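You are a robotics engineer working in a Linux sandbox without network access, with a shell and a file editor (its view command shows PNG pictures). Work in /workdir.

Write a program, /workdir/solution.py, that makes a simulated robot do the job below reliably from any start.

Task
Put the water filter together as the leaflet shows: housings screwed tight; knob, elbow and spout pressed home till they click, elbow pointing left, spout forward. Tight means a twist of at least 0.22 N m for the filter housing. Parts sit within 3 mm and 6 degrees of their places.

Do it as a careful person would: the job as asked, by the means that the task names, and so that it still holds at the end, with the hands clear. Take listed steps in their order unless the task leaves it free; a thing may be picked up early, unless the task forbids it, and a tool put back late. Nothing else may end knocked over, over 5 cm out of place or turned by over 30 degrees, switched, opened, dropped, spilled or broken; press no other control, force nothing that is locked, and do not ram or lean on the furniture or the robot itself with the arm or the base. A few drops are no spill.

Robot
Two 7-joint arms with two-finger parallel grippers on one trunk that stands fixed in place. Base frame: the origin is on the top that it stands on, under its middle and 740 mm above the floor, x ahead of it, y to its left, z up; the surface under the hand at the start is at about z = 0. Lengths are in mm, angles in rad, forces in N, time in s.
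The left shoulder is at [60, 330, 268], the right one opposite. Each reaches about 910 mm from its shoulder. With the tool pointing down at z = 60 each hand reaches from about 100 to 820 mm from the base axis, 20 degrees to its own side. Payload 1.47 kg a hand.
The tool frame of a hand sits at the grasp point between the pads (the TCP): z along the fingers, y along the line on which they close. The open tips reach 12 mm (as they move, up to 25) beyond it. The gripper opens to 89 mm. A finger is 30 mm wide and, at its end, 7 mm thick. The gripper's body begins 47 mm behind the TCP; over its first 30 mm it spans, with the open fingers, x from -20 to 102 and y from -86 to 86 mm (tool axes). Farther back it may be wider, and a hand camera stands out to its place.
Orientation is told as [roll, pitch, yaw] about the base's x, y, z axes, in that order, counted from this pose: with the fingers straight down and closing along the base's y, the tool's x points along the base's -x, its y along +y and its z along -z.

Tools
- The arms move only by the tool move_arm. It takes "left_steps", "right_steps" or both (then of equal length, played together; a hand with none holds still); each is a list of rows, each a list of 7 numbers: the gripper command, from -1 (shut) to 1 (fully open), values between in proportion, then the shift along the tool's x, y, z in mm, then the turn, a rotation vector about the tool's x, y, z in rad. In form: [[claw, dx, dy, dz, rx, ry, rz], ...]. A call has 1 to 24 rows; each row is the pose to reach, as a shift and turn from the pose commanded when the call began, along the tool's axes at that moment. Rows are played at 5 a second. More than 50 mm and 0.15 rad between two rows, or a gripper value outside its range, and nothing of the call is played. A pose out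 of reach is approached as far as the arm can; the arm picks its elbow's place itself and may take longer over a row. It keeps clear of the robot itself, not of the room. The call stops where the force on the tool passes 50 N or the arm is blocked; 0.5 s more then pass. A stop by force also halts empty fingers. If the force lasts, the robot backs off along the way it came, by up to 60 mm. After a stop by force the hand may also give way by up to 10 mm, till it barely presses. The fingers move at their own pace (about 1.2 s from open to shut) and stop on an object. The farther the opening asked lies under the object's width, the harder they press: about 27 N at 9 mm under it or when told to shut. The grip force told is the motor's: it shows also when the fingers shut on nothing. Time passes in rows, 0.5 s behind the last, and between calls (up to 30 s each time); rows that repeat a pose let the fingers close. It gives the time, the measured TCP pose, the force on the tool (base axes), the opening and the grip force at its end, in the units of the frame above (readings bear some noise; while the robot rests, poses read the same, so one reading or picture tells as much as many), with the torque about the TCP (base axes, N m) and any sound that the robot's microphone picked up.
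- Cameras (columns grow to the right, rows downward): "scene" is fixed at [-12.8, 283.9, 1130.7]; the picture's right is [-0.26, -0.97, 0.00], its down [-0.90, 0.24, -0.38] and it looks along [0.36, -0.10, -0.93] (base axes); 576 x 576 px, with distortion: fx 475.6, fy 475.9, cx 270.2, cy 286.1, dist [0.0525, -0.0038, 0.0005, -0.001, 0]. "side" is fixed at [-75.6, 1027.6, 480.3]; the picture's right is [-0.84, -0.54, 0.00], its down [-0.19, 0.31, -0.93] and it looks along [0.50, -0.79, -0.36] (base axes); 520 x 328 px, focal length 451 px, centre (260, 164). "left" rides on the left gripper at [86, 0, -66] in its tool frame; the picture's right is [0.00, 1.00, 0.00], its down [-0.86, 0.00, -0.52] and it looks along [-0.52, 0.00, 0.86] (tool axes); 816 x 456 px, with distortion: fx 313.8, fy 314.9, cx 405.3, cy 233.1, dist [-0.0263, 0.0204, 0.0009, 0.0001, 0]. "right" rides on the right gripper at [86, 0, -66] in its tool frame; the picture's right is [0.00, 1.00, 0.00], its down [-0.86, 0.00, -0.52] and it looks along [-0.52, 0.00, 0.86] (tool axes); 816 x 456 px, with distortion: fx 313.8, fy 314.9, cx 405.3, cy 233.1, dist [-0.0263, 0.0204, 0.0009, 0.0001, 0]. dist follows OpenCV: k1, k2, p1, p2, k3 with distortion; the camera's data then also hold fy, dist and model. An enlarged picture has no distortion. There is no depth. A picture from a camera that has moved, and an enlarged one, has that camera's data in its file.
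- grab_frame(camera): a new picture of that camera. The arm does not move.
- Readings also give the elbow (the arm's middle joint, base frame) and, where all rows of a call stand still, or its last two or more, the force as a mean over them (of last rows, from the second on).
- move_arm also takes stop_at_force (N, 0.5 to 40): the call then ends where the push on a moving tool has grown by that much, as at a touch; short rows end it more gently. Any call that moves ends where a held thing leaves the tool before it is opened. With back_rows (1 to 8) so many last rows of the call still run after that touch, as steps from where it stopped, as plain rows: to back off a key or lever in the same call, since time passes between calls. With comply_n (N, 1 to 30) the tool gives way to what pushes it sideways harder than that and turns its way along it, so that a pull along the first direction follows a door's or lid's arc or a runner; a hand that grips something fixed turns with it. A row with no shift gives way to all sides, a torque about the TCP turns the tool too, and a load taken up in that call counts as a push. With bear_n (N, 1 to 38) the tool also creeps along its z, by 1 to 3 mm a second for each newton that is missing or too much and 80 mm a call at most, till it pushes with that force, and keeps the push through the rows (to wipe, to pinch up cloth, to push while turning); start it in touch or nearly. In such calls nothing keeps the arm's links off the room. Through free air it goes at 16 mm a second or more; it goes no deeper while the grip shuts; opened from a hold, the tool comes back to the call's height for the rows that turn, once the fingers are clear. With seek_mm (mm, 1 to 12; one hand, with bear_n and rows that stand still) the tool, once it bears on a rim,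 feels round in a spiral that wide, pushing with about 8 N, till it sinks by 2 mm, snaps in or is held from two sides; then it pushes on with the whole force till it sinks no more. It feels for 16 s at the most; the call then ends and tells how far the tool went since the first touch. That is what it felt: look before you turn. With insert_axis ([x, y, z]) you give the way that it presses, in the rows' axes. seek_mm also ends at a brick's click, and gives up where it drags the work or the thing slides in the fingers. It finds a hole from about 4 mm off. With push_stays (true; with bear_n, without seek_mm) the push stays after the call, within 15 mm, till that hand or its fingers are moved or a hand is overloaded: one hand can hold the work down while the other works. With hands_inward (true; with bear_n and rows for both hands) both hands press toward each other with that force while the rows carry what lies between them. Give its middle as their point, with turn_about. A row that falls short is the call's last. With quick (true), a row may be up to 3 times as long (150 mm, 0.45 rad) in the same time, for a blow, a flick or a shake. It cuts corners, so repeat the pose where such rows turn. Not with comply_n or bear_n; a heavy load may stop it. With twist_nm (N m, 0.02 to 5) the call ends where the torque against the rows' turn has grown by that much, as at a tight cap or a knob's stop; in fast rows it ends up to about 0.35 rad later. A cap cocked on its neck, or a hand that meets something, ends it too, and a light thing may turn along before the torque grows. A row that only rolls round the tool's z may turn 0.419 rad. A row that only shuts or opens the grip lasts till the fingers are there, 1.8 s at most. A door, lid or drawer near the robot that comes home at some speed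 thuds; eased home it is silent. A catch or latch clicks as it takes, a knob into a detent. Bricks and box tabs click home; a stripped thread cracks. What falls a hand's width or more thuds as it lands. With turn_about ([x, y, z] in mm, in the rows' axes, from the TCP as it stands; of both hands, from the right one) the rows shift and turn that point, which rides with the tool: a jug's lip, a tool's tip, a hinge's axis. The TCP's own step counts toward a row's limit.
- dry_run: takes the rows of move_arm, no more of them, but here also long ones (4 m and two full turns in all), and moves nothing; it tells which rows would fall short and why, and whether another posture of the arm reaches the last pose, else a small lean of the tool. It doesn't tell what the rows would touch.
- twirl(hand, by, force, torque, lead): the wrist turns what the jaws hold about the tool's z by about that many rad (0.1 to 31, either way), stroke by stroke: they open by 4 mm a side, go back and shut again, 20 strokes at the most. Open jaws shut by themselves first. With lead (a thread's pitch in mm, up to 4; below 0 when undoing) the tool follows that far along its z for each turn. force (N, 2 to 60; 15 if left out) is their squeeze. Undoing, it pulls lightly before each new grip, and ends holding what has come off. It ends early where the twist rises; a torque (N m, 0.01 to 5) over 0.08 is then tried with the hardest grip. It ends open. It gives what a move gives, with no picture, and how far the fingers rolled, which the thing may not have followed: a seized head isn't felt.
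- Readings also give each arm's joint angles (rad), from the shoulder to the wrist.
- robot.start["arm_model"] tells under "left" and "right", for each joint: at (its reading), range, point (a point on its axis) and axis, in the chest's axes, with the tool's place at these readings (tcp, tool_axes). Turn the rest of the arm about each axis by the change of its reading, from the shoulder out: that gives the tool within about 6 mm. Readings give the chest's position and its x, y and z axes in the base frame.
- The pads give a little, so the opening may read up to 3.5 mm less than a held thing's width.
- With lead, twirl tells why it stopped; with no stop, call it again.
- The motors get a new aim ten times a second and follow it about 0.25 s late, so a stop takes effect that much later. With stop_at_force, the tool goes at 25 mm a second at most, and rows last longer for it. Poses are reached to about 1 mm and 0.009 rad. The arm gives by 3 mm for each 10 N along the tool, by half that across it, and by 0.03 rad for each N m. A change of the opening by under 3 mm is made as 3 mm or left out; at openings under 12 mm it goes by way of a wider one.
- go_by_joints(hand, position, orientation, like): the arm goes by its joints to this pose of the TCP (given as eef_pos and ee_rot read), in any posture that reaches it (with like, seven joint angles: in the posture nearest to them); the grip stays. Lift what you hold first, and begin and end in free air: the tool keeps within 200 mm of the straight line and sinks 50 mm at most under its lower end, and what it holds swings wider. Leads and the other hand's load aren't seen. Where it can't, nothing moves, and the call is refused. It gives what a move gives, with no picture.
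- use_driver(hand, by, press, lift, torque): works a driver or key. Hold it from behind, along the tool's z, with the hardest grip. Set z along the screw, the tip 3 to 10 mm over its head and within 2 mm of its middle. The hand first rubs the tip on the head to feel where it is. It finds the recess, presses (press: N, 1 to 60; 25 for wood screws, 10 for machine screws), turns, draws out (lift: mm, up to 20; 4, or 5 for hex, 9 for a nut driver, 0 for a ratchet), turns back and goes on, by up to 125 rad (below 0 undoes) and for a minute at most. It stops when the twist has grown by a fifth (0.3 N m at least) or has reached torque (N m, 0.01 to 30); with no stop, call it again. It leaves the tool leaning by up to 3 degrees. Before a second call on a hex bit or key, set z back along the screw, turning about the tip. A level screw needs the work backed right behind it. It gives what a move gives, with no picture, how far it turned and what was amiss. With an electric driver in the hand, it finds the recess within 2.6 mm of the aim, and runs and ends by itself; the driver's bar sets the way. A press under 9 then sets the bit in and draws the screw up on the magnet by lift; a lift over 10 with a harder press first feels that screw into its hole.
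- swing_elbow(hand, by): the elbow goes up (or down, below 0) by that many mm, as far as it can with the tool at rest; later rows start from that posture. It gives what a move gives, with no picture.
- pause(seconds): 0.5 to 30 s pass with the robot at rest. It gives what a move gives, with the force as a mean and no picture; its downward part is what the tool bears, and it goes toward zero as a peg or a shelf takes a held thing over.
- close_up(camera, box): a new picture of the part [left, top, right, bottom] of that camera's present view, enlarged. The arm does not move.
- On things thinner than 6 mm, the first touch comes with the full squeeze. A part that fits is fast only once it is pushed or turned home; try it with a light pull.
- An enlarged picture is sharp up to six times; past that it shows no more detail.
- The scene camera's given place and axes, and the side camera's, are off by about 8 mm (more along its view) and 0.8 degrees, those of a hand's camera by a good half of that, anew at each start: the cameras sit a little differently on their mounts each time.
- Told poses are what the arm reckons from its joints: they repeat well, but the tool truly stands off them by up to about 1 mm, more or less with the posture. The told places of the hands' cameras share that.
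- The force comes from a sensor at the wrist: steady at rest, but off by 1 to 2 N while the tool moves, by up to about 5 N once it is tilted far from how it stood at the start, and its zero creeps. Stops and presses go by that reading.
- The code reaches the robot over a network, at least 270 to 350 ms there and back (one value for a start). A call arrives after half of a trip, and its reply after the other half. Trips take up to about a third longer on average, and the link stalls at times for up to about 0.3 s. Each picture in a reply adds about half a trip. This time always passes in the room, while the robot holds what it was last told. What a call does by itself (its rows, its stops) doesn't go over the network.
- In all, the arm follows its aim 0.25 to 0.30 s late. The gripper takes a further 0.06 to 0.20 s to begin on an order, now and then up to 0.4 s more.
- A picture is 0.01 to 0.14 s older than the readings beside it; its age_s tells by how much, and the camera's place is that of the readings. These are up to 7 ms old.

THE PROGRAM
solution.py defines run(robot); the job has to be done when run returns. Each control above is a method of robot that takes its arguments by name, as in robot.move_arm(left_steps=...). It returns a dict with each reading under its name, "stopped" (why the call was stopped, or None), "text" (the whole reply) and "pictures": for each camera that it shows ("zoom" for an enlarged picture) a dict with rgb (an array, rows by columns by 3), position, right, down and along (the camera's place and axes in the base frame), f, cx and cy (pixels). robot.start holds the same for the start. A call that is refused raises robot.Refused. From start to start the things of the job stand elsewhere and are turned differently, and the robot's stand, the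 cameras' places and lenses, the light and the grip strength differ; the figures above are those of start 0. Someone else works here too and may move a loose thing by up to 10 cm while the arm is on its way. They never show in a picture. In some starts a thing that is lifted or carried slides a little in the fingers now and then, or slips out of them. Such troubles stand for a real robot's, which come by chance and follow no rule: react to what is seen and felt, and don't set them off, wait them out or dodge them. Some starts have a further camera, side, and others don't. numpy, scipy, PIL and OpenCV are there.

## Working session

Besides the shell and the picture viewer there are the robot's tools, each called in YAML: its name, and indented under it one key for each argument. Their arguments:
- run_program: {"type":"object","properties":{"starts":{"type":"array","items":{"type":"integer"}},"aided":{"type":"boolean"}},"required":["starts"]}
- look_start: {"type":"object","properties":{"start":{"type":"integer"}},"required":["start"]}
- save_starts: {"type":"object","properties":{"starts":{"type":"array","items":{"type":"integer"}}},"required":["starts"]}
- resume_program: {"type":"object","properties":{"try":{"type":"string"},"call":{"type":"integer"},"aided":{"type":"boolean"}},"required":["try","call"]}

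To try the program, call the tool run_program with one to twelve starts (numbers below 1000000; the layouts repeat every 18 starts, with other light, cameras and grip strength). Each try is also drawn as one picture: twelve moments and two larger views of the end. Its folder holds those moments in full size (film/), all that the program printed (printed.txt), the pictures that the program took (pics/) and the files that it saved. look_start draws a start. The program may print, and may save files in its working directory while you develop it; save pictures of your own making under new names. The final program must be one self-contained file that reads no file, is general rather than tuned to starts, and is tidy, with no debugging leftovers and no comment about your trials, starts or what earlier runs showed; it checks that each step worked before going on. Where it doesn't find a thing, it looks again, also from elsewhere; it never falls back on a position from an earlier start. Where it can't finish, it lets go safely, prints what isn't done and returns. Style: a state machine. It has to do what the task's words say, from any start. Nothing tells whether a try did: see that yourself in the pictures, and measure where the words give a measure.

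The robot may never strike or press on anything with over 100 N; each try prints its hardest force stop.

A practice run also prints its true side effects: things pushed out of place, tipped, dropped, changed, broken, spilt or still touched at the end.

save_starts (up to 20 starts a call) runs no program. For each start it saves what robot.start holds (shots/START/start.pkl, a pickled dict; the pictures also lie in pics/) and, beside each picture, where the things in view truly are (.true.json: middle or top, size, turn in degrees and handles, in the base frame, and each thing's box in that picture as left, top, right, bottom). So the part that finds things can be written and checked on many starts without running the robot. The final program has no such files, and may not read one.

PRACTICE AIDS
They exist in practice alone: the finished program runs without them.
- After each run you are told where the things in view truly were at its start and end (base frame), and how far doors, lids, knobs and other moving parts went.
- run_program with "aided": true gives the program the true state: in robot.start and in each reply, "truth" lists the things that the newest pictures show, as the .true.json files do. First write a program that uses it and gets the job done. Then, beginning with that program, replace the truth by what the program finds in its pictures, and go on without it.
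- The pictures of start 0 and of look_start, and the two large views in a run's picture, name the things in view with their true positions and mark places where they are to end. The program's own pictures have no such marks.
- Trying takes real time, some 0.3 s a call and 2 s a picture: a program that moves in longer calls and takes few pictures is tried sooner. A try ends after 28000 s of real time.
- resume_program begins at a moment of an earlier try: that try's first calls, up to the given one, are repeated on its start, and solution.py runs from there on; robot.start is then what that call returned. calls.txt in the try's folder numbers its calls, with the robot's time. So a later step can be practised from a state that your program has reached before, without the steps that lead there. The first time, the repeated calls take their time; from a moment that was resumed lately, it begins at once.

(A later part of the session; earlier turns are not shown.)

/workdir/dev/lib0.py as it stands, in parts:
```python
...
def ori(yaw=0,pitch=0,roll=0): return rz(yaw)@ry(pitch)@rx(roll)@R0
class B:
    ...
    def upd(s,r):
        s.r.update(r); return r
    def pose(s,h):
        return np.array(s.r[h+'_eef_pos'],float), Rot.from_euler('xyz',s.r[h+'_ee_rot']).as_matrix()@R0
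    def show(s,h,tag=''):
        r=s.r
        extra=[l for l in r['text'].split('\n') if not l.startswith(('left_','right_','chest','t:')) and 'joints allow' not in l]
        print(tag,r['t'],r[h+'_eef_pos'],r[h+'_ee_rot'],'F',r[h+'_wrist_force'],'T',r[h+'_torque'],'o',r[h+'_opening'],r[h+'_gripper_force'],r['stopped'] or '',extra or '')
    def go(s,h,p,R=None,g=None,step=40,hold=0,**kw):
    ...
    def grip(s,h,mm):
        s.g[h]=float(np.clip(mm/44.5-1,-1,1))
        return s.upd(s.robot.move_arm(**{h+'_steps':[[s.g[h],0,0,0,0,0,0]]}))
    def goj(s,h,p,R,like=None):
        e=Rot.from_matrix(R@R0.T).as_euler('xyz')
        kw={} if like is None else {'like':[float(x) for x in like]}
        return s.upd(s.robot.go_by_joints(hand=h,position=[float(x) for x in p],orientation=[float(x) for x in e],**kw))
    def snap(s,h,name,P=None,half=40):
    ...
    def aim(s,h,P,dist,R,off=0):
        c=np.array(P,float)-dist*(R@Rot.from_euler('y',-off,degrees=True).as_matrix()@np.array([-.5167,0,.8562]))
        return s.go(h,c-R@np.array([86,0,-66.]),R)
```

```bash
cd /workdir/dev; cat > e1.py <<'E'
def run(robot):
    b=B(robot)
    b.go('left',[330,400,300],ori())
    P=[501,-9,40]
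    c,s=np.cos(np.radians(-161)),np.sin(np.radians(-161))
    for nm,l in [('in',[-145,15]),('mid',[0,15]),('stem',[40,-42]),('out',[145,15])]:
        Q=[501+c*l[0]-s*l[1],-9+s*l[0]+c*l[1],45]
        b.aim('right',Q,230,ori(0,0),0); b.show('right');
        b.snap('right','base_'+nm,Q,35)
    b.go('right',[400,-150,330],ori())
    for nm,P,half in [('knob',[280,-325,13],35),('elbow',[326,-325,28],35),('spout',[427,-330,88],100),('hous',[321,-222,57],70)]:
        b.aim('right',P,360,ori(0,0),-10); b.show('right',nm); b.snap('right',nm+'0',P,half)
    b.aim('right',[326,-325,28],330,ori(-20,0,0),0);
    b.go('right',[400,-150,330],ori())
    b.snap('scene','sc')
    b.go('right',[380,-100,250],ori(-60,0,0)); b.show('right')
    b.snap('right','r1')
    b.snap('right','spout1',[427,-330,88],100)
    b.snap('right','elbow1',[326,-325,28],40)
E
cat lib0.py e1.py > ../solution.py
cat > mont.py <<'E'
import sys,cv2,numpy as np
out,cols,w=sys.argv[1],int(sys.argv[2]),int(sys.argv[3])
ims=[]
for f in sys.argv[4:]:
    im=cv2.imread(f)
    im=cv2.resize(im,(w,int(im.shape[0]*w/im.shape[1])),interpolation=cv2.INTER_AREA)
    cv2.putText(im,f.split('/')[-1][:-4],(4,14),0,.5,(0,255,255),1); ims.append(im)
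H=max(i.shape[0] for i in ims)
ims=[cv2.copyMakeBorder(i,0,H-i.shape[0],0,0,0) for i in ims]
while len(ims)%cols: ims.append(ims[0]*0)
cv2.imwrite(out,np.vstack([np.hstack(ims[i:i+cols]) for i in range(0,len(ims),cols)]))
E
```

```text
(no output)
```

run_program:
  starts: [9]
  aided: true

```text
start 9: the program ran to its end; ended at 31 s after 25 calls; force stops 0; side effects: none; picture: runs/005_start9/film.png
truly, at the start (base frame, mm): water filter base middle [501.0, -9.0, 31.0], turned -161.0 degrees; rubber seal middle [250.0, 452.0, 15.0], turned -8.0 degrees; sediment cartridge middle [433.0, 316.0, 47.0], turned -8.0 degrees; rubber seal middle [349.0, 438.0, 15.0], turned -8.0 degrees; carbon cartridge middle [275.0, 337.0, 47.0], turned -13.0 degrees; rubber seal middle [448.0, 425.0, 15.0], turned -8.0 degrees; mineral cartridge middle [334.0, 330.0, 47.0], turned -8.0 degrees; filter housing middle [221.0, -226.0, 57.0], turned 3.0 degrees; filter housing middle [321.0, -222.0, 57.0], turned 3.0 degrees; filter housing middle [421.0, -217.0, 57.0], turned 3.0 degrees; filter spout middle [427.0, -343.0, 88.0], turned 3.0 degrees; inlet elbow middle [326.0, -325.0, 28.0], turned 93.0 degrees; flow knob middle [280.0, -325.0, 13.0], turned -7.0 degrees; cartridge tray middle [341.0, 384.0, 6.0], turned -98.0 degrees; water filter leaflet middle [640.0, 445.0, 133.0], turned -90.0 degrees; housing tray middle [324.0, -277.0, 10.0], turned -87.0 degrees
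truly, at the end (base frame, mm): water filter base middle [501.0, -9.0, 31.0], turned -161.0 degrees; rubber seal middle [250.0, 452.0, 15.0], turned -8.0 degrees; sediment cartridge middle [433.0, 316.0, 47.0], turned -8.0 degrees; rubber seal middle [349.0, 438.0, 15.0], turned -8.0 degrees; carbon cartridge middle [275.0, 337.0, 47.0], turned -13.0 degrees; rubber seal middle [448.0, 425.0, 15.0], turned -8.0 degrees; mineral cartridge middle [334.0, 330.0, 47.0], turned -8.0 degrees; filter housing middle [221.0, -226.0, 57.0], turned 3.0 degrees; filter housing middle [321.0, -222.0, 57.0], turned 3.0 degrees; filter housing middle [421.0, -217.0, 57.0], turned 3.0 degrees; filter spout middle [427.0, -343.0, 88.0], turned 3.0 degrees; inlet elbow middle [326.0, -325.0, 28.0], turned 93.0 degrees; flow knob middle [280.0, -325.0, 13.0], turned -7.0 degrees; cartridge tray middle [341.0, 384.0, 6.0], turned -98.0 degrees; housing tray middle [324.0, -277.0, 10.0], turned -87.0 degrees; water filter leaflet middle [640.0, 445.0, 133.0], turned -90.0 degrees
 4.4 [610.0, 23.8, 174.4] [-0.001, 0.002, 0.0] F [0.1, -0.1, -0.5] T [0.02, 0.02, 0.0] o 88.8 0.0  
 6.7 [473.1, -23.1, 177.4] [0.0, -0.002, 0.0] F [0.3, 0.1, 0.1] T [-0.01, 0.04, -0.01] o 88.8 0.0  
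 8.5 [416.8, 17.4, 175.9] [0.0, -0.002, -0.002] F [0.0, 0.2, -0.2] T [-0.02, -0.01, 0.01] o 88.8 0.0  
 10.7 [335.8, -70.5, 176.0] [0.002, -0.002, 0.0] F [0.0, 0.3, 0.1] T [-0.03, 0.01, 0.0] o 88.8 0.1  
knob 15.7 [236.2, -324.8, 283.0] [0.002, -0.002, 0.0] F [0.1, 0.1, 0.2] T [-0.02, 0.0, 0.0] o 88.8 0.0  
elbow 17.5 [283.3, -325.1, 297.9] [-0.007, 0.005, 0.0] F [0.1, 0.2, 0.0] T [-0.03, 0.0, -0.01] o 88.8 0.1  
spout 19.4 [383.5, -330.0, 358.2] [0.002, 0.0, 0.0] F [0.2, -0.1, 0.0] T [0.02, 0.01, 0.0] o 88.8 0.1  
hous 21.6 [276.2, -221.6, 325.9] [-0.002, -0.003, 0.0] F [0.1, 0.2, 0.0] T [-0.01, 0.0, 0.0] o 88.8 0.2  
 29.1 [380.4, -101.0, 249.4] [0.0, -0.005, -1.044] F [0.0, 0.0, 0.0] T [0.0, 0.0, 0.0] o 88.8 0.0
```

```bash
cd /workdir/runs; python3 ../dev/mont.py ../pics/a.png 3 600 005_start9/{base_in,base_mid,base_stem,base_out,knob0,elbow0,elbow1,spout0,spout1,hous0}.png 004_start9/{seal0,seal1,cart0,cart1}.png 005_start9/r1.png
```

```text
(no output)
```

View /workdir/pics/a.png

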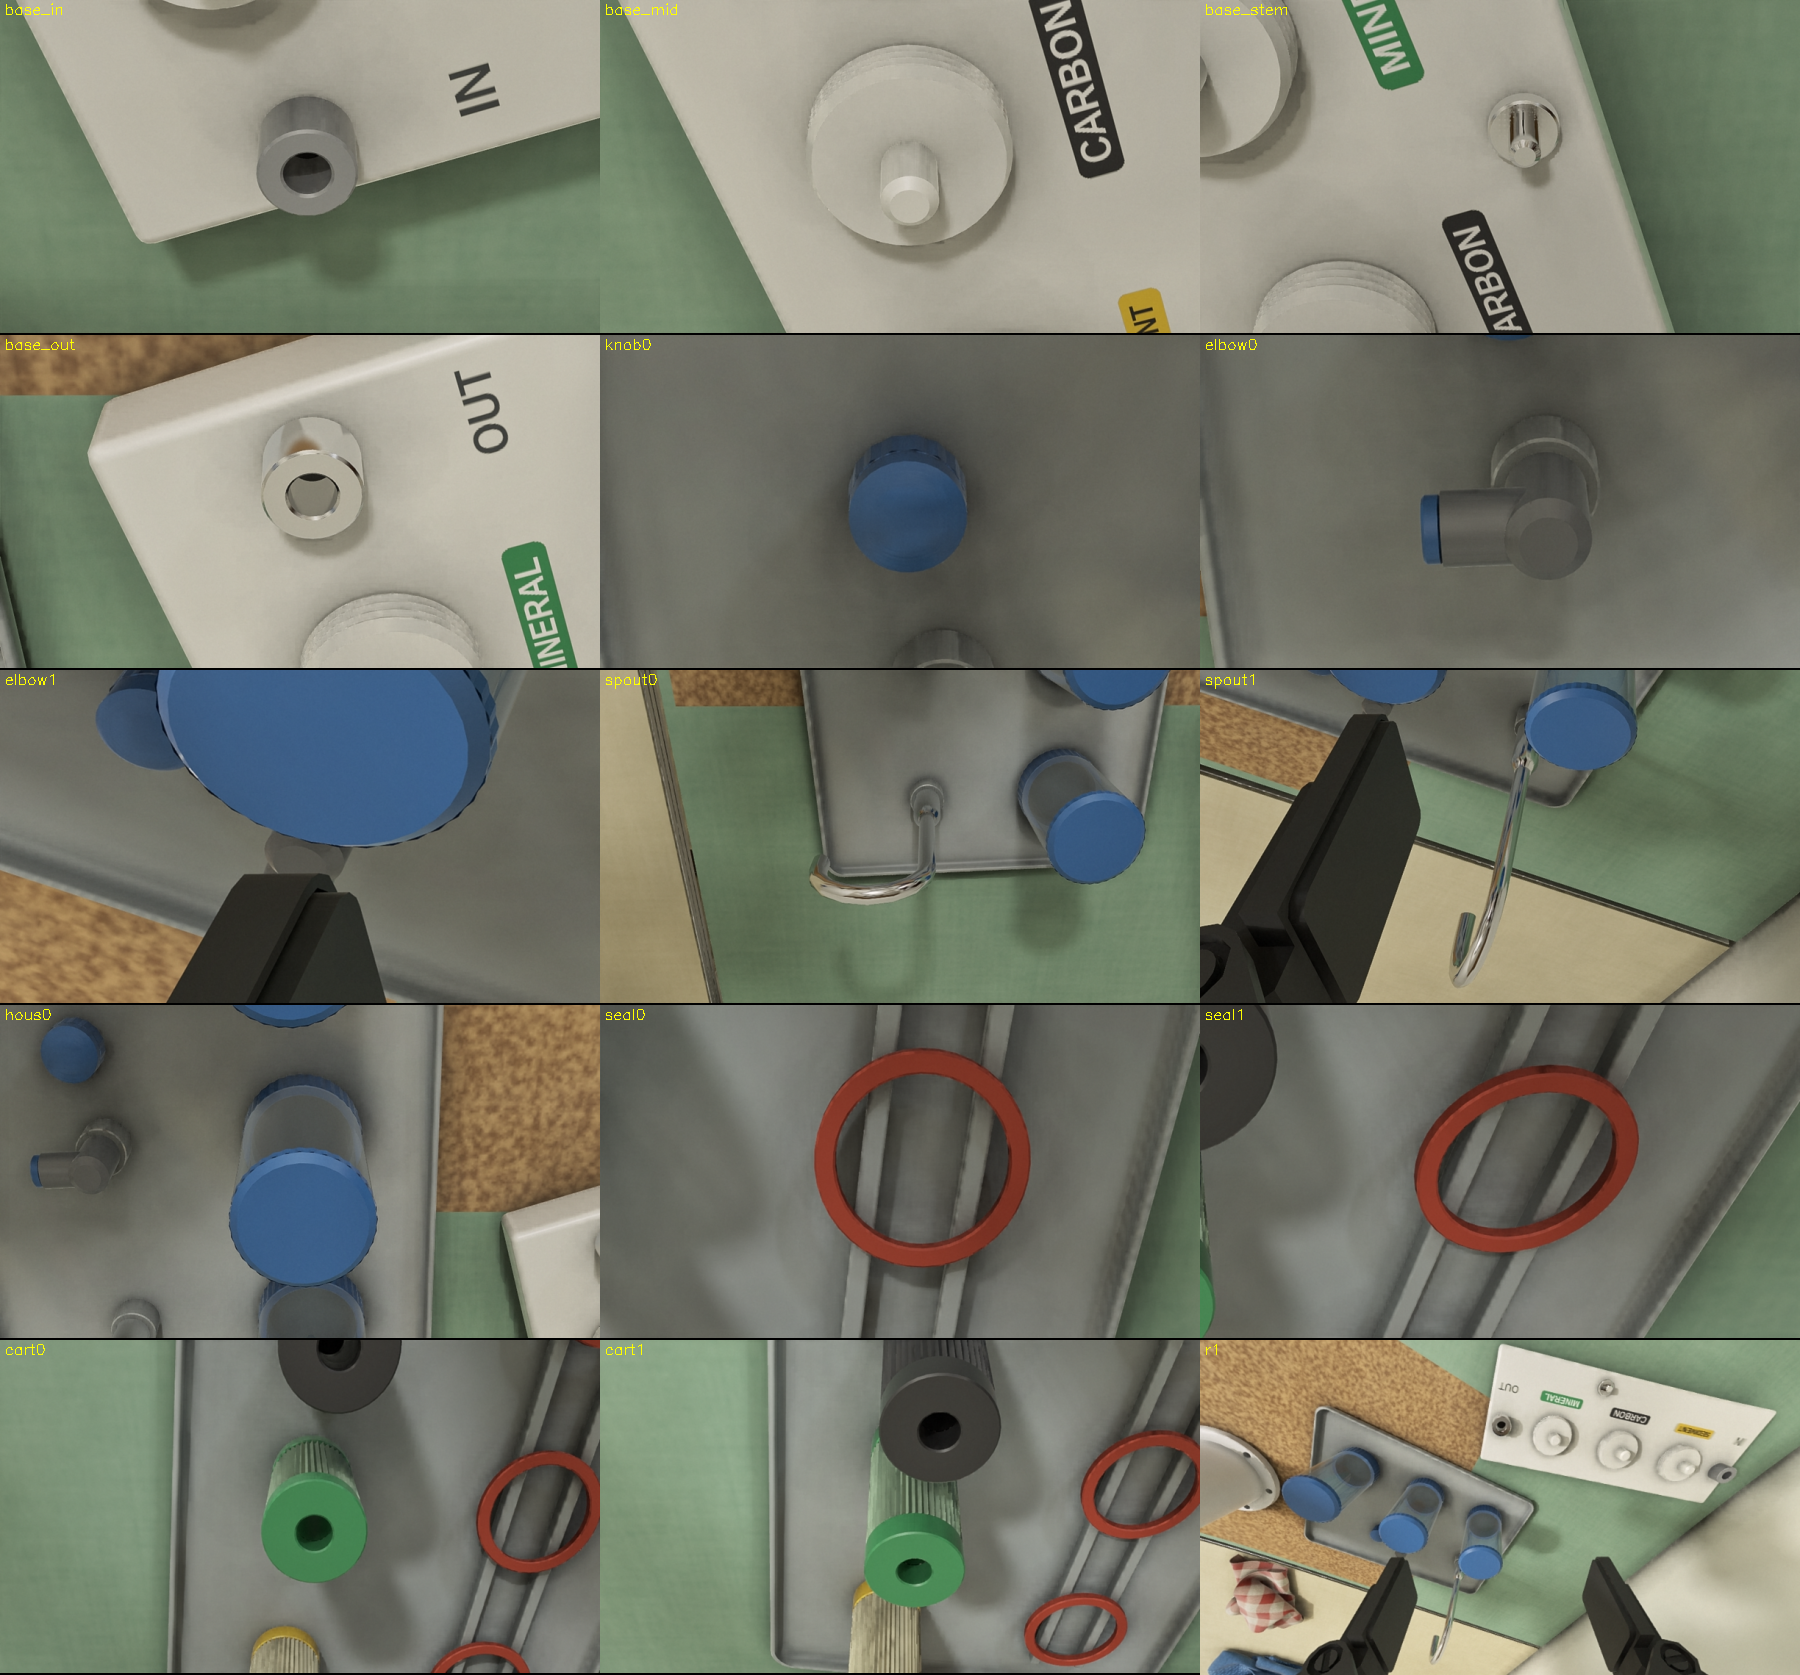

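```bash
cd /workdir/dev; cat > kin.py <<'E'
class Kin:
    def __init__(s,m,chest):
        s.at=np.array(m['at']); s.lo,s.hi=np.array(m['range']).T
        s.P=np.array(m['point'])+chest; s.A=np.array(m['axis']); s.A/=np.linalg.norm(s.A,axis=1)[:,None]
        s.tcp=np.array(m['tcp'])+chest; s.R=Rot.from_matrix(np.array(m['tool_axes']).T).as_matrix()
    def fk(s,q):
        Rs=Rot.from_rotvec(s.A*(np.array(q)-s.at)[:,None]).as_matrix()
        R=np.eye(3);t=np.zeros(3);P=[];A=[]
        for i in range(7):
            P.append(R@s.P[i]+t);A.append(R@s.A[i])
            t=t+R@(s.P[i]-Rs[i]@s.P[i]);R=R@Rs[i]
        return R@s.tcp+t,R@s.R,np.array(P),np.array(A)
    def ik(s,p,R,q0,ref=None,it=100):
        q=np.array(q0,float)
        for k in range(it):
            t,Rc,P,A=s.fk(q)
            e=np.r_[(p-t)/300,Rot.from_matrix(R@Rc.T).as_rotvec()]
            J=np.vstack([np.cross(A,t-P).T/300,A.T])
            Ji=J.T@np.linalg.inv(J@J.T+1e-4*np.eye(6))
            d=Ji@e
            if ref is not None and k<it-10: d+=(np.eye(7)-Ji@J)@(ref-q)*.3
            d*=min(1,.3/np.abs(d).max()+1e-9)
            q=np.clip(q+d,s.lo+.02,s.hi-.02)
        return q,np.linalg.norm(e)
E
cat lib0.py kin.py > /tmp/k.py; cd ..; cat >> /tmp/k.py <<'E'
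np.set_printoptions(precision=2,suppress=True,linewidth=150)
for s in range(18):
    d=pickle.load(open(f'shots/{s}/start.pkl','rb'))
    print(s,d['left_joint angles'],d['right_joint angles'])
d=pickle.load(open(f'shots/9/start.pkl','rb'))
for h in ['left','right']:
    k=Kin(d['arm_model'][h],np.array([0,0,268.]))
    print(h,k.fk(np.zeros(7)))
    for yaw in [0,90,180,-90]:
        print(yaw,k.ik(np.array([400,330 if h=='left' else -330,200.]),ori(yaw),[0,-.3,0,1.2,0,1.5,0]))
E
python3 /tmp/k.py
```

```text
0 [1.264, -0.775, -0.681, 2.131, -0.457, 1.653, -2.445] [0.426, 0.093, 0.23, 1.78, -0.021, 1.272, -2.477]
1 [0.52, 0.201, 0.218, 1.709, -0.045, 1.239, -2.393] [-1.517, -0.265, -0.028, 1.986, -0.009, 1.421, 1.599]
2 [0.794, 0.08, 0.068, 1.63, -0.005, 1.431, -2.279] [-1.232, -0.257, -0.016, 2.183, -0.005, 1.215, 1.895]
3 [0.688, -0.234, -0.243, 2.15, -0.059, 1.22, -2.669] [1.347, -0.646, -0.778, 2.159, -0.438, 1.484, -2.421]
4 [0.698, -0.209, -0.23, 2.082, -0.051, 1.264, -2.655] [1.073, -0.635, -0.436, 2.229, -0.251, 1.506, -2.409]
5 [0.588, 0.175, 0.133, 1.616, -0.023, 1.351, -2.419] [-1.389, -0.269, -0.14, 2.011, -0.037, 1.398, 1.625]
6 [0.78, 0.094, 0.094, 1.679, -0.009, 1.37, -2.267] [-0.878, -0.618, 0.438, 2.222, 0.253, 1.494, 2.613]
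7 [0.658, -0.354, -0.281, 2.271, -0.103, 1.215, -2.712] [0.986, -0.34, -0.326, 2.166, -0.112, 1.3, -2.433]
8 [0.496, -0.066, 0.042, 1.974, 0.002, 1.234, -2.604] [1.318, -0.716, -0.724, 2.117, -0.452, 1.599, -2.428]
9 [1.405, -0.75, -0.853, 2.281, -0.546, 1.433, -2.353] [0.813, -0.258, -0.143, 1.939, -0.037, 1.459, -2.463]
10 [0.791, 0.112, 0.093, 1.737, -0.01, 1.295, -2.255] [-1.538, -0.265, -0.01, 1.993, -0.003, 1.414, 1.593]
11 [0.733, 0.307, 0.07, 1.56, -0.023, 1.274, -2.335] [-1.531, -0.265, -0.016, 2.028, -0.005, 1.379, 1.595]
12 [1.461, -0.663, -0.834, 2.115, -0.475, 1.517, -2.368] [0.777, -0.239, -0.108, 2.11, -0.026, 1.269, -2.461]
13 [0.597, 0.319, 0.244, 1.499, -0.079, 1.332, -2.295] [-1.014, -0.48, 0.37, 2.208, 0.169, 1.388, 2.426]
14 [1.398, -0.792, -0.833, 2.272, -0.559, 1.484, -2.346] [0.62, -0.115, -0.106, 1.997, -0.012, 1.26, -2.625]
15 [0.756, 0.339, 0.073, 1.438, -0.024, 1.365, -2.313] [-1.241, -0.267, -0.007, 2.075, -0.003, 1.335, 1.894]
16 [1.094, -0.632, -0.442, 2.203, -0.255, 1.524, -2.4] [0.826, -0.314, -0.183, 2.152, -0.058, 1.3, -2.475]
17 [1.436, -0.66, -0.876, 2.238, -0.499, 1.389, -2.367] [0.527, -0.098, -0.01, 2.018, -0.002, 1.222, -2.625]
left (array([ -40.79,  329.99, 1150.36]), array([[-1.,  0., -0.],
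       [-0., -1., -0.],
       [-0., -0.,  1.]]), array([[  60.  ,  330.  ,  268.  ],
       [  60.  ,  330.  ,  268.  ],
       [  60.05,  329.99,  561.03],
       [ 112.57,  330.04,  561.08],
       [  35.15,  330.  ,  903.59],
       [  35.15,  330.  ,  903.59],
       [ -40.84,  329.99, 1000.56]]), array([[ 0.,  0., -1.],
       [ 0.,  1.,  0.],
       [-0.,  0., -1.],
       [-0.,  1.,  0.],
       [-0.,  0., -1.],
       [ 0.,  1.,  0.],
       [ 0.,  0., -1.]]))
0 (array([ 0.8 , -0.56, -0.72,  2.51, -0.4 ,  1.1 , -2.8 ]), np.float64(2.802329057393418e-16))
90 (array([ 0.35, -0.43, -0.32,  2.52, -0.16,  1.04, -1.44]), np.float64(2.2749578176116665e-16))
180 (array([ 0.  , -0.41,  0.  ,  2.53, -0.  ,  1.03,  0.  ]), np.float64(7.739441862566553e-16))
-90 (array([-0.35, -0.43,  0.32,  2.52,  0.16,  1.04,  1.44]), np.float64(5.605143215284485e-16))
right (array([ -41.07, -330.05, 1150.36]), array([[-1.,  0.,  0.],
       [-0., -1., -0.],
       [ 0., -0.,  1.]]), array([[  60.  , -330.  ,  268.  ],
       [  60.  , -330.  ,  268.  ],
       [  60.05, -329.95,  561.04],
       [ 112.55, -329.98,  561.05],
       [  35.06, -329.96,  903.54],
       [  35.06, -329.96,  903.54],
       [ -41.01, -330.03, 1000.56]]), array([[ 0.,  0.,  1.],
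       [-0.,  1.,  0.],
       [ 0.,  0.,  1.],
       [-0.,  1.,  0.],
       [ 0.,  0.,  1.],
       [-0.,  1.,  0.],
       [ 0., -0.,  1.]]))
0 (array([ 0.8 , -0.56, -0.72,  2.51, -0.4 ,  1.1 , -2.8 ]), np.float64(1.0206120967952714e-15))
90 (array([-0.35, -0.44,  0.32,  2.52,  0.16,  1.04,  1.44]), np.float64(6.803530220355407e-16))
180 (array([-0.  , -0.41, -0.  ,  2.53, -0.  ,  1.03,  0.  ]), np.float64(1.2024173191814744e-15))
-90 (array([ 0.35, -0.44, -0.32,  2.52, -0.16,  1.04, -1.44]), np.float64(6.682072972279337e-16))
```

```bash
cd /workdir/dev; cat >> kin.py <<'E'
def nat(b,h,p,R):
    k=Kin(b.robot.start['arm_model'][h],np.array([0,0,268.]))
    sh=k.P[0]; az=np.arctan2(p[1]-sh[1],p[0]-sh[0])*k.A[0][2]
    best=None
    for q7 in (-2,0,2):
        q,e=k.ik(np.array(p,float),R,[az,0,0,1.8,0,1.3,q7],ref=np.array([az,0,0,1.8,0,1.3,q7])*0+np.array([az,0,0,1.8,0,1.3,0]),it=5)
        for it in range(30):
            ref=q.copy(); ref[2]=0
            q,e=k.ik(np.array(p,float),R,q,ref=ref,it=14)
        c=e*100+abs(q[2])
        if best is None or c<best[0]: best=(c,q)
    return best[1]
def gon(b,h,p,R):
    q=nat(b,h,p,R)
    try:
        r=b.goj(h,p,R,q); b.show(h,'goj'); print('   want',np.round(q,2),'got',r[h+'_joint angles'])
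    except b.robot.Refused as e: print('refused',e,np.round(q,2))
def camto(P,dist,R):
    return np.array(P,float)-dist*(R@np.array([-.5167,0,.8562]))-R@np.array([86,0,-66.])
E
cat > e2.py <<'E'
def run(robot):
    b=B(robot)
    gon(b,'left',[250,560,330],ori(150))
    P=[400,-130,20]; i=0
    for yaw,pitch,roll,d in [(0,31,0,400),(-40,10,0,400),(-90,31,0,420),(-90,0,15,420),(-140,20,-15,400),(180,31,0,400),(180,0,0,420),(130,15,15,400),(90,31,0,450),(90,0,-15,420)]:
        R=ori(yaw,pitch,roll); p=camto(P,d,R)
        gon(b,'right',p,R); b.snap('right',f'cal{i:02d}'); i+=1
    gon(b,'right',[400,-50,300],ori(-90))
    for g in (89,50,0):
        b.grip('right',g); b.grip('right',g); b.show('right','grip'); b.snap('right',f'fing{g}')
    b.grip('right',89)
    R=ori(-90,-59); gon(b,'left',camto([400,-50,370],330,R),R)
    b.snap('left','gr0')
    b.snap('left','gr0z',[400,-50,320],70)
    gon(b,'right',[400,-50,300],ori(180))
    b.snap('left','gr1')
    b.snap('left','gr1z',[400,-50,320],70)
    b.grip('right',0); b.snap('left','gr2z',[400,-50,320],70)
    gon(b,'right',[400,-50,300],ori(90))
    b.snap('left','gr3')
    b.snap('left','gr3z',[400,-50,320],70)
    R=ori(0,-80); gon(b,'left',[350,330,450],R)
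    b.snap('left','wall')
E
cat lib0.py kin.py e2.py > ../solution.py
```

```text
(no output)
```

run_program:
  starts: [9]
  aided: true

```text
start 9: the program ran to its end; ended at 70 s after 45 calls; force stops 0; side effects: none; picture: runs/006_start9/film.png
truly, at the start (base frame, mm): water filter base middle [501.0, -9.0, 31.0], turned -161.0 degrees; rubber seal middle [250.0, 452.0, 15.0], turned -8.0 degrees; sediment cartridge middle [433.0, 316.0, 47.0], turned -8.0 degrees; rubber seal middle [349.0, 438.0, 15.0], turned -8.0 degrees; carbon cartridge middle [275.0, 337.0, 47.0], turned -13.0 degrees; rubber seal middle [448.0, 425.0, 15.0], turned -8.0 degrees; mineral cartridge middle [334.0, 330.0, 47.0], turned -8.0 degrees; filter housing middle [221.0, -226.0, 57.0], turned 3.0 degrees; filter housing middle [321.0, -222.0, 57.0], turned 3.0 degrees; filter housing middle [421.0, -217.0, 57.0], turned 3.0 degrees; filter spout middle [427.0, -343.0, 88.0], turned 3.0 degrees; inlet elbow middle [326.0, -325.0, 28.0], turned 93.0 degrees; flow knob middle [280.0, -325.0, 13.0], turned -7.0 degrees; cartridge tray middle [341.0, 384.0, 6.0], turned -98.0 degrees; water filter leaflet middle [640.0, 445.0, 133.0], turned -90.0 degrees; housing tray middle [324.0, -277.0, 10.0], turned -87.0 degrees
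truly, at the end (base frame, mm): water filter base middle [501.0, -9.0, 31.0], turned -161.0 degrees; rubber seal middle [250.0, 452.0, 15.0], turned -8.0 degrees; sediment cartridge middle [433.0, 316.0, 47.0], turned -8.0 degrees; rubber seal middle [349.0, 438.0, 15.0], turned -8.0 degrees; carbon cartridge middle [275.0, 337.0, 47.0], turned -13.0 degrees; rubber seal middle [448.0, 425.0, 15.0], turned -8.0 degrees; mineral cartridge middle [334.0, 330.0, 47.0], turned -8.0 degrees; filter housing middle [221.0, -226.0, 57.0], turned 3.0 degrees; filter housing middle [321.0, -222.0, 57.0], turned 3.0 degrees; filter housing middle [421.0, -217.0, 57.0], turned 3.0 degrees; filter spout middle [427.0, -343.0, 88.0], turned 3.0 degrees; inlet elbow middle [326.0, -325.0, 28.0], turned 93.0 degrees; flow knob middle [280.0, -325.0, 13.0], turned -7.0 degrees; housing tray middle [324.0, -277.0, 10.0], turned -87.0 degrees
, 0.45, 1.114, -0.728]
goj 19.8 [360.9, -129.5, 318.6] [-0.002, 0.544, -3.14] F [-0.2, 0.3, 0.1] T [-0.04, -0.02, -0.02] o 88.8 0.0  
   want [ 0.78 -0.73  0.    2.56 -0.46  0.96  0.98] got [0.744, -0.735, 0.031, 2.566, -0.431, 0.948, 0.958]
goj 22.5 [531.9, -130.3, 312.9] [-0.002, -0.002, -3.138] F [0.2, 0.1, -0.1] T [-0.02, 0.02, 0.0] o 88.8 0.1  
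   want [ 0.4   0.11 -0.    1.66 -0.    1.37  0.4 ] got [0.452, 0.113, -0.056, 1.662, 0.009, 1.368, 0.391]
goj 25.5 [484.7, -120.1, 309.1] [0.257, 0.264, 2.265] F [0.1, 0.1, 0.0] T [0.0, 0.02, -0.01] o 88.8 0.2  
   want [ 0.6   0.17  0.    1.59 -0.28  1.62  1.53] got [0.63, 0.168, -0.03, 1.599, -0.274, 1.614, 1.531]
goj 28.2 [400.0, -91.5, 369.4] [-0.004, 0.545, 1.569] F [0.0, -0.1, -0.1] T [0.01, 0.01, -0.01] o 88.8 0.0  
   want [ 0.84  0.1   0.    1.53 -0.37  1.9   2.36] got [0.808, 0.103, 0.037, 1.534, -0.379, 1.906, 2.365]
goj 31.2 [323.4, -261.3, 303.9] [-0.261, -0.002, 1.573] F [0.0, 0.1, 0.2] T [-0.01, 0.02, -0.01] o 88.8 0.0  
   want [ 0.32 -0.96  0.    2.63 -0.09  1.23  1.91] got [0.325, -0.965, -0.003, 2.628, -0.087, 1.23, 1.911]
goj 36.0 [399.9, -49.7, 300.0] [0.0, 0.0, -1.567] F [-0.1, 0.2, -0.1] T [-0.03, -0.01, -0.01] o 88.8 0.0  
   want [ 0.69 -0.13 -0.    1.98  0.    1.3  -0.88] got [0.71, -0.131, -0.021, 1.977, -0.002, 1.295, -0.883]
grip 38.2 [399.9, -49.9, 300.1] [0.0, 0.0, -1.569] F [-0.3, 0.1, 0.0] T [-0.01, -0.04, 0.0] o 88.8 0.0  
grip 41.4 [399.9, -49.9, 300.0] [0.0, 0.0, -1.569] F [0.0, 0.0, 0.0] T [-0.01, 0.0, 0.0] o 50.2 0.0  
grip 44.9 [400.0, -49.9, 299.9] [0.0, 0.0, -1.569] F [0.0, 0.2, 0.0] T [-0.03, 0.0, 0.0] o 0.0 22.9  
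goj 52.0 [400.6, 179.1, 409.4] [0.007, -1.032, -1.578] F [-0.2, 0.1, 1.0] T [0.13, -0.02, 0.03] o 88.8 0.1  
   want [-0.18 -0.45 -0.    2.24  1.    1.61  1.28] got [-0.176, -0.445, -0.005, 2.241, 1.004, 1.607, 1.281]
goj 56.2 [400.0, -49.7, 300.4] [-0.002, 0.0, -3.142] F [-0.2, 0.3, 0.0] T [-0.04, -0.03, 0.0] o 88.8 0.1  
   want [ 0.69 -0.13  0.    1.98  0.    1.3   0.69] got [0.599, -0.131, 0.084, 1.977, 0.014, 1.295, 0.677]
goj 63.3 [400.4, -49.8, 300.0] [-0.004, -0.002, 1.567] F [-0.2, 0.2, -0.1] T [-0.03, -0.03, -0.01] o 0.0 22.6  
   want [ 0.69 -0.13 -0.    1.98  0.    1.3   2.26] got [0.595, -0.134, 0.087, 1.981, 0.012, 1.29, 2.253]
goj 69.6 [349.7, 330.5, 450.4] [0.014, -1.394, -0.014] F [-1.0, 0.8, 1.1] T [-0.04, 0.14, -0.1] o 88.8 0.0  
   want [ 0.04 -1.65 -0.06  3.09 -0.17  0.3  -3.03] got [-0.527, -1.206, -0.136, 2.709, -2.096, -0.63, -1.208]
```

```bash
cd /workdir/runs/006_start9; python3 ../../dev/mont.py ../../pics/a.png 3 600 {gr0,gr1,gr3,gr0z,gr1z,gr2z,fing89,fing0,wall}.png
```

```text
(no output)
```

View /workdir/pics/a.png

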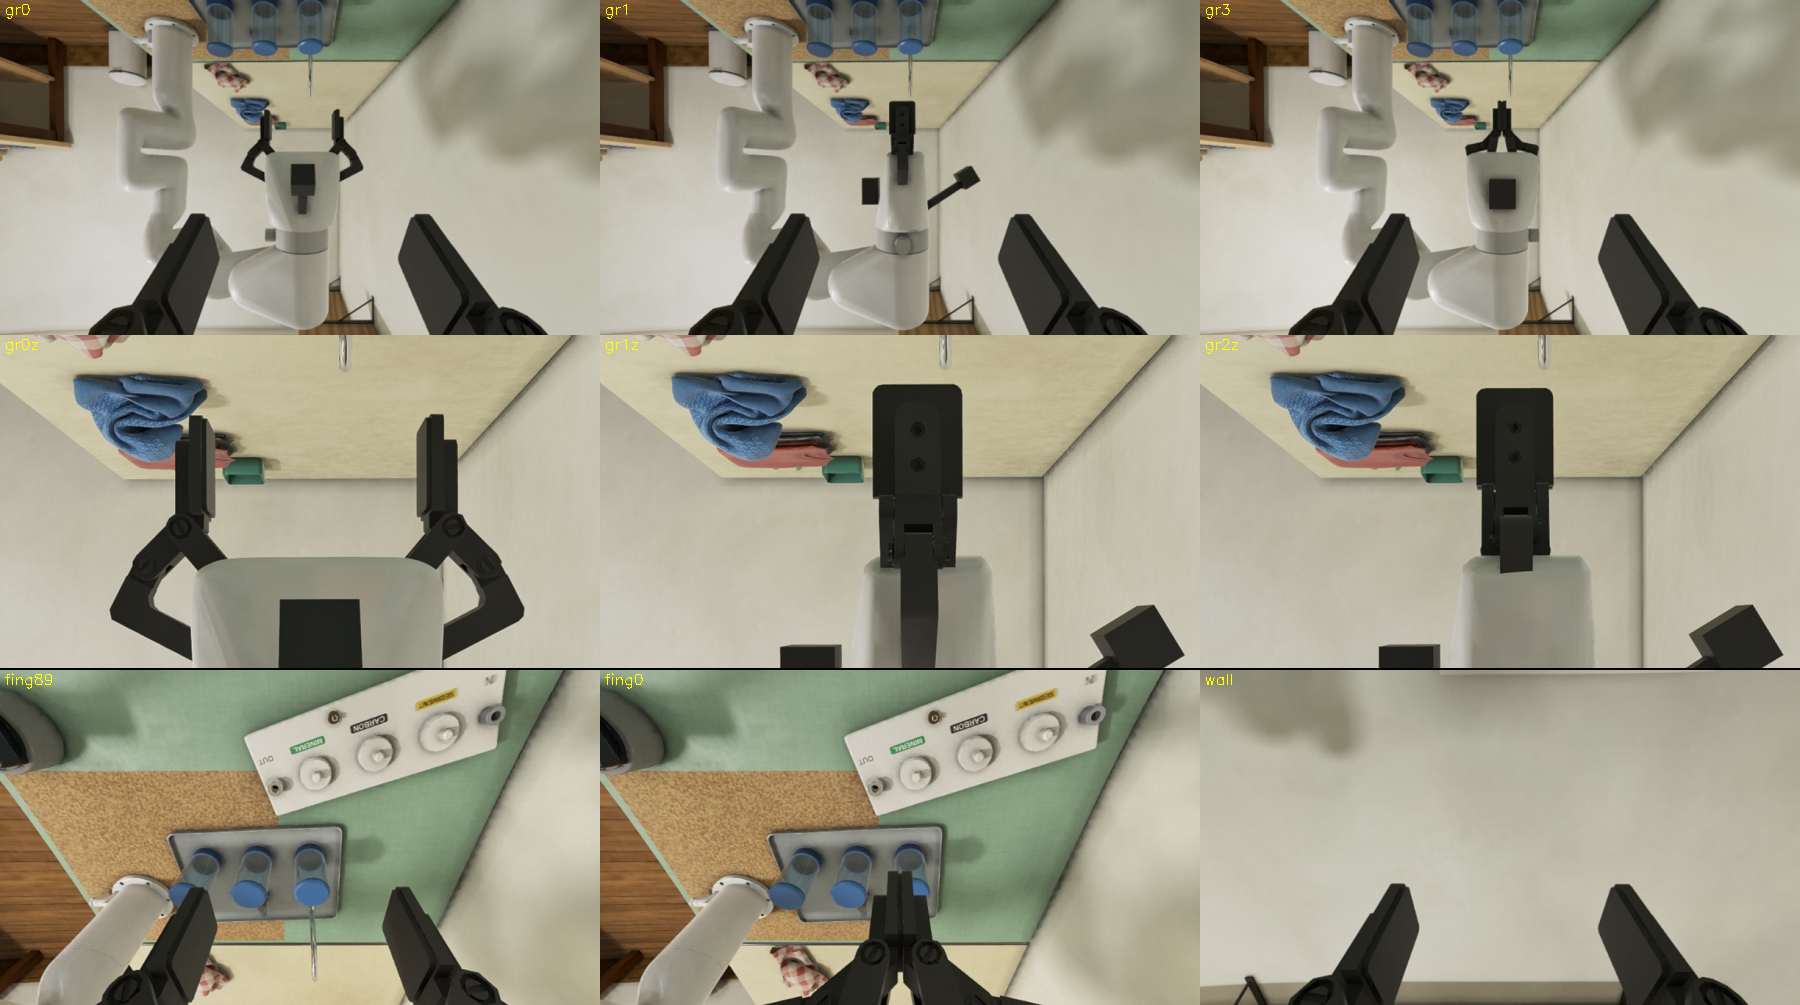

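```bash
cd /workdir/dev; cat > off.py <<'E'
import numpy as np, cv2, pickle, glob, json
from scipy.spatial.transform import Rotation as Rot
from scipy.optimize import least_squares
np.set_printoptions(precision=2,suppress=True,linewidth=160)
CA=np.array([[0,1,0],[-.8562,0,-.5167],[-.5167,0,.8562]]).T
class Cam:
    def __init__(s,pic,m=np.zeros(6)):
        s.rgb=pic['rgb']; s.A0=Rot.from_matrix(np.array([pic['right'],pic['down'],pic['along']]).T).as_matrix(); s.c0=np.array(pic['position'],float)
        s.K=np.array([[pic['f'],0,pic['cx']],[0,pic.get('fy',pic['f']),pic['cy']],[0,0,1]]); s.D=np.array(pic.get('dist',np.zeros(5)),float); s.set(m)
    def set(s,m):
        s.A=s.A0@Rot.from_rotvec(m[3:6]).as_matrix(); s.c=s.c0+s.A0@m[:3]; return s
    def proj(s,P):
        q=(np.asarray(P,float)-s.c)@s.A; x=q[...,0]/q[...,2]; y=q[...,1]/q[...,2]; r=x*x+y*y; k1,k2,p1,p2,_=s.D
        g=1+k1*r+k2*r*r
        return np.stack([s.K[0,0]*(x*g+2*p1*x*y+p2*(r+2*x*x))+s.K[0,2],s.K[1,1]*(y*g+p1*(r+2*y*y)+2*p2*x*y)+s.K[1,2]],-1)
    def ray(s,uv):
        n=cv2.undistortPointsIter(np.asarray(uv,float).reshape(-1,1,2),s.K,s.D,None,None,(3,30,1e-9)).reshape(-1,2)
        return np.c_[n,np.ones(len(n))]@s.A.T
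    def onz(s,uv,z):
        d=s.ray(uv); return s.c+d*((z-s.c[2])/d[:,2])[:,None]
    def ortho(s,o,ex,ey,w,h):
        u,v=np.meshgrid(np.arange(w),np.arange(h)); P=np.array(o,float)+u[...,None]*np.array(ex,float)+v[...,None]*np.array(ey,float)
        uv=s.proj(P).astype('f4'); return cv2.remap(s.rgb,uv[...,0],uv[...,1],cv2.INTER_CUBIC)
def load(f,m=np.zeros(6)):
    d=pickle.load(open(f,'rb')); c=Cam(d['pic'],m); c.d=d; return c
def ba(cams,verbose=True,sp=.3,sr=.001):
    from scipy.sparse import lil_matrix
    sift=cv2.SIFT_create(contrastThreshold=.015,enable_precise_upscale=True); F=[]
    for c in cams:
        g=cv2.cvtColor(c.rgb,cv2.COLOR_RGB2GRAY); mask=np.full(g.shape,255,'u1'); mask[285:]=0
        k,d=sift.detectAndCompute(g,mask); F.append((np.array([p.pt for p in k]),d))
    M=[]
    for i in range(len(cams)):
        for j in range(i):
            for a,b in cv2.BFMatcher().knnMatch(F[i][1],F[j][1],2):
                if a.distance<.75*b.distance:
                    ui,uj=F[i][0][a.queryIdx],F[j][0][a.trainIdx]
                    di,dj=cams[i].ray(ui)[0],cams[j].ray(uj)[0]; n=np.cross(di,dj)
                    if np.linalg.norm(n)>.1 and abs(n@(cams[i].c-cams[j].c))/np.linalg.norm(n)<20: M.append((i,j,*ui,*uj))
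    M=np.array(M); I,J=M[:,0].astype(int),M[:,1].astype(int)
    def nrm(c,uv):
        n=cv2.undistortPointsIter(uv.reshape(-1,1,2).copy(),c.K,c.D,None,None,(3,30,1e-9)).reshape(-1,2); return np.c_[n,np.ones(len(n))]
    ni=nrm(cams[0],M[:,2:4]); nj=nrm(cams[0],M[:,4:6]); N=len(cams)
    def res(x):
        for k,c in enumerate(cams): c.set(x[:6]+x[6+6*k:12+6*k]*np.r_[[sp]*3,[sr]*3])
        A=np.array([c.A for c in cams]); C=np.array([c.c for c in cams])
        di=np.einsum('nab,nb->na',A[I],ni); dj=np.einsum('nab,nb->na',A[J],nj); b=C[I]-C[J]
        e=(np.cross(di,dj)*b).sum(1)/np.sqrt((np.cross(dj,b)**2).sum(1)+(np.cross(di,b)**2).sum(1))*314
        return e/.25
    x=np.zeros(6+6*N)
    for s in (20,5,1):
        f=lambda x:np.r_[(lambda e:np.sign(e)*s*np.sqrt(np.log1p((e/s)**2)))(res(x)),x[6:]]
        r=least_squares(f,x,x_scale=np.r_[[1]*3,[.002]*3,[1]*6*N]); x=r.x
    e=res(x); sd=np.sqrt(np.diag(np.linalg.inv(r.jac.T@r.jac)))[:6]
    if verbose: print(len(M),'med px',np.median(abs(e))*.25,'mount',x[:3],x[3:6]*1000,'sd',sd[:3],sd[3:]*1000); print(x[6:].reshape(-1,6))
    return x[:6]
E
python3 -c "
from off import *
cams=[load(f) for f in sorted(glob.glob('../runs/006_start9/cal*.pkl'))+['../runs/006_start9/fing89.pkl']]
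m=ba(cams); np.save('m9r.npy',m)
for c in cams[:3]:
    p,R=c.d['pose']; print(R.T@(c.c0-p), (R.T@c.A0).ravel()*100)
"

```

```text
6290 med px 0.08781874231717829 mount [ 0.    0.26 -4.31] [-5.45 -0.74  4.44] sd [0.14 0.15 2.25] [0.39 0.4  0.94]
[[ 3.89 -2.71  0.64 -0.63 -2.01 -0.51]
 [ 0.4  -1.66 -0.61 -1.53 -0.75 -0.05]
 [ 0.73  6.8   0.48  4.69 -0.62  1.36]
 [ 0.75  0.02  1.01 -1.07  0.11 -0.4 ]
 [-1.49 -0.77 -0.26 -0.26  0.12 -1.45]
 [-2.1   0.44 -0.39  1.41  1.93  0.92]
 [ 0.27 -0.19 -0.32 -0.66 -0.02 -0.27]
 [ 0.03  0.33 -0.46 -0.27  1.05  0.73]
 [-1.47 -1.86 -0.26 -1.02  0.81  0.29]
 [-1.11 -0.15  0.27 -0.73 -0.22 -0.2 ]
 [ 0.11 -0.23 -0.1   0.07 -0.39 -0.4 ]]
[ 86.88   0.06 -66.57] [ -0.12 -85.61 -51.69 100.    -0.14   0.    -0.07 -51.69  85.61]
[ 86.54  -0.06 -67.13] [  0.07 -85.64 -51.63 100.     0.1   -0.03   0.08 -51.63  85.64]
[ 87.17  -0.63 -66.25] [  0.29 -85.55 -51.77 100.     0.21   0.22  -0.08 -51.77  85.55]
```

```bash
cd /workdir/dev; cat > e3.py <<'E'
def run(robot):
    b=B(robot)
    for h,P in (('right',[330,-130,20]),('left',[430,150,20])):
        o='left' if h=='right' else 'right'; sg=1 if o=='left' else -1
        gon(b,o,[200,sg*620,330],ori(150*sg))
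        i=0; sg=-sg
        for yaw,pitch,roll,d in [(-20,31,0,460),(-40,10,0,350),(-90,31,0,330),(-90,0,15,480),(-140,20,-15,350),(180,31,0,480),(180,0,0,350),(130,15,15,450),(90,31,0,330),(90,0,-15,420)]:
            R=ori(-sg*yaw,pitch,-sg*roll); p=camto(P,d,R)
            gon(b,h,p,R); b.upd(robot.pause(seconds=1)); b.snap(h,f'{h}cal{i:02d}'); i+=1
        R=ori(sg*10,-40); gon(b,h,[520,0,400],R); b.upd(robot.pause(seconds=1))
        b.snap(h,h+'fing')
        for k,box in enumerate([[60,280,375,456],[440,280,755,456]]):
            r=robot.close_up(camera=h,box=box); pic=r['pictures']['zoom']
            pickle.dump(dict(pic=pic,pose=b.pose(h)),open(f'{h}fz{k}.pkl','wb')); cv2.imwrite(f'{h}fz{k}.png',pic['rgb'][:,:,::-1])
    b.snap('left','x')
E
cat lib0.py kin.py e3.py | sed 's/b.show(h,.goj.); print.*$/pass/' > ../solution.py
```

```text
(no output)
```

run_program:
  starts: [9]
  aided: true

```text
start 9: the program ran to its end; ended at 124 s after 73 calls; force stops 0; side effects: none; picture: runs/007_start9/film.png
truly, at the start (base frame, mm): water filter base middle [501.0, -9.0, 31.0], turned -161.0 degrees; rubber seal middle [250.0, 452.0, 15.0], turned -8.0 degrees; sediment cartridge middle [433.0, 316.0, 47.0], turned -8.0 degrees; rubber seal middle [349.0, 438.0, 15.0], turned -8.0 degrees; carbon cartridge middle [275.0, 337.0, 47.0], turned -13.0 degrees; rubber seal middle [448.0, 425.0, 15.0], turned -8.0 degrees; mineral cartridge middle [334.0, 330.0, 47.0], turned -8.0 degrees; filter housing middle [221.0, -226.0, 57.0], turned 3.0 degrees; filter housing middle [321.0, -222.0, 57.0], turned 3.0 degrees; filter housing middle [421.0, -217.0, 57.0], turned 3.0 degrees; filter spout middle [427.0, -343.0, 88.0], turned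 3.0 degrees; inlet elbow middle [326.0, -325.0, 28.0], turned 93.0 degrees; flow knob middle [280.0, -325.0, 13.0], turned -7.0 degrees; cartridge tray middle [341.0, 384.0, 6.0], turned -98.0 degrees; water filter leaflet middle [640.0, 445.0, 133.0], turned -90.0 degrees; housing tray middle [324.0, -277.0, 10.0], turned -87.0 degrees
truly, at the end (base frame, mm): water filter base middle [501.0, -9.0, 31.0], turned -161.0 degrees; rubber seal middle [250.0, 452.0, 15.0], turned -8.0 degrees; sediment cartridge middle [433.0, 316.0, 47.0], turned -8.0 degrees; rubber seal middle [349.0, 438.0, 15.0], turned -8.0 degrees; carbon cartridge middle [275.0, 337.0, 47.0], turned -13.0 degrees; rubber seal middle [448.0, 425.0, 15.0], turned -8.0 degrees; mineral cartridge middle [334.0, 330.0, 47.0], turned -8.0 degrees; filter housing middle [221.0, -226.0, 57.0], turned 3.0 degrees; filter housing middle [321.0, -222.0, 57.0], turned 3.0 degrees; filter housing middle [421.0, -217.0, 57.0], turned 3.0 degrees; filter spout middle [427.0, -343.0, 88.0], turned 3.0 degrees; inlet elbow middle [326.0, -325.0, 28.0], turned 93.0 degrees; flow knob middle [280.0, -325.0, 13.0], turned -7.0 degrees; checked napkin middle [130.0, -619.0, 17.0], its own corners [[77.0, -616.0, 25.0], [139.0, -707.0, 3.0], [106.0, -661.0, 32.0], [70.0, -508.0, 3.0]], 19% lying open
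```

```bash
cd /workdir/dev; cat ../runs/007_start9/printed.txt; python3 -c "
from off import *
for h in ('right','left'):
  cams=[load(f) for f in sorted(glob.glob(f'../runs/007_start9/{h}cal*.pkl'))]
  m=ba(cams); np.save(f'm9{h[0]}.npy',m)
  for c in cams[:3]:
    p,R=c.d['pose']; print(R.T@(c.c0-p), (R.T@c.A0).ravel()*100)
  for k in (0,1):
    im=cv2.imread(f'../runs/007_start9/{h}fz{k}.png'); cv2.imwrite(f'/tmp/{h}{k}.png',(255*(im/255.)**.5).astype('u1'))
"; python3 mont.py ../pics/a.png 2 816 /tmp/right0.png /tmp/right1.png
```

```text
8055 med px 0.08385071299707551 mount [-0.12  0.36 -7.16] [-5.15 -0.41  4.4 ] sd [0.13 0.14 0.89] [0.38 0.38 0.93]
[[ 1.45  1.48  0.64  0.58 -0.3   0.36]
 [ 0.52 -1.51 -0.1  -0.7  -0.58  0.32]
 [-0.14 -0.02  0.03  0.83 -0.42 -0.07]
 [ 0.81  0.41  0.02 -1.38  0.09  0.08]
 [-0.72 -0.94  0.28  0.05 -0.29 -0.79]
 [ 0.47  3.66 -1.09  2.4   0.27  0.88]
 [-0.42  0.07  0.59 -0.25 -0.01 -0.13]
 [ 0.18 -0.84  0.59 -1.01  0.7   0.42]
 [-1.09 -1.94 -1.06 -0.    0.14 -0.22]
 [-1.05 -0.38  0.09 -0.52  0.41 -0.85]]
[ 87.05  -0.03 -66.49] [  0.01 -85.59 -51.71 100.    -0.     0.02  -0.02 -51.71  85.59]
[ 86.63  -0.04 -66.61] [  0.14 -85.55 -51.77 100.     0.18  -0.03   0.12 -51.77  85.55]
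[ 86.89  -0.09 -66.58] [ -0.03 -85.55 -51.77 100.    -0.04   0.02  -0.03 -51.77  85.55]
1541 med px 0.19914663138260333 mount [-1.54  1.43  3.12] [ -2.24 -12.13   5.01] sd [0.14 0.14 0.96] [0.41 0.41 1.15]
[[-1.95  2.58  1.01  1.61  2.78  1.09]
 [-1.37 -0.37  1.4   0.43 -1.1  -0.86]
 [ 0.26 -3.28 -5.4  -3.5   0.07 -0.5 ]
 [ 1.77 -0.86 -0.36  0.6  -0.19 -0.94]
 [-0.37  1.02  0.1   0.65  0.32 -0.32]
 [-0.74  3.75 -0.79  2.59  1.75 -0.15]
 [-0.87  0.74  0.95 -0.17 -0.03 -0.06]
 [-0.07  0.49 -0.25  0.51  0.24  0.65]
 [ 3.75 -4.61  2.83 -3.31 -3.2   0.48]
 [-0.4   0.55  0.52  0.6  -0.64  0.62]]
[ 87.32  -0.18 -66.56] [  0.05 -85.58 -51.74 100.     0.04   0.03  -0.   -51.74  85.58]
[ 87.37   0.04 -66.89] [  0.16 -85.62 -51.67 100.     0.11   0.12  -0.04 -51.67  85.62]
[ 87.25   0.56 -66.58] [  0.06 -85.63 -51.65 100.     0.02   0.08  -0.06 -51.65  85.63]
```

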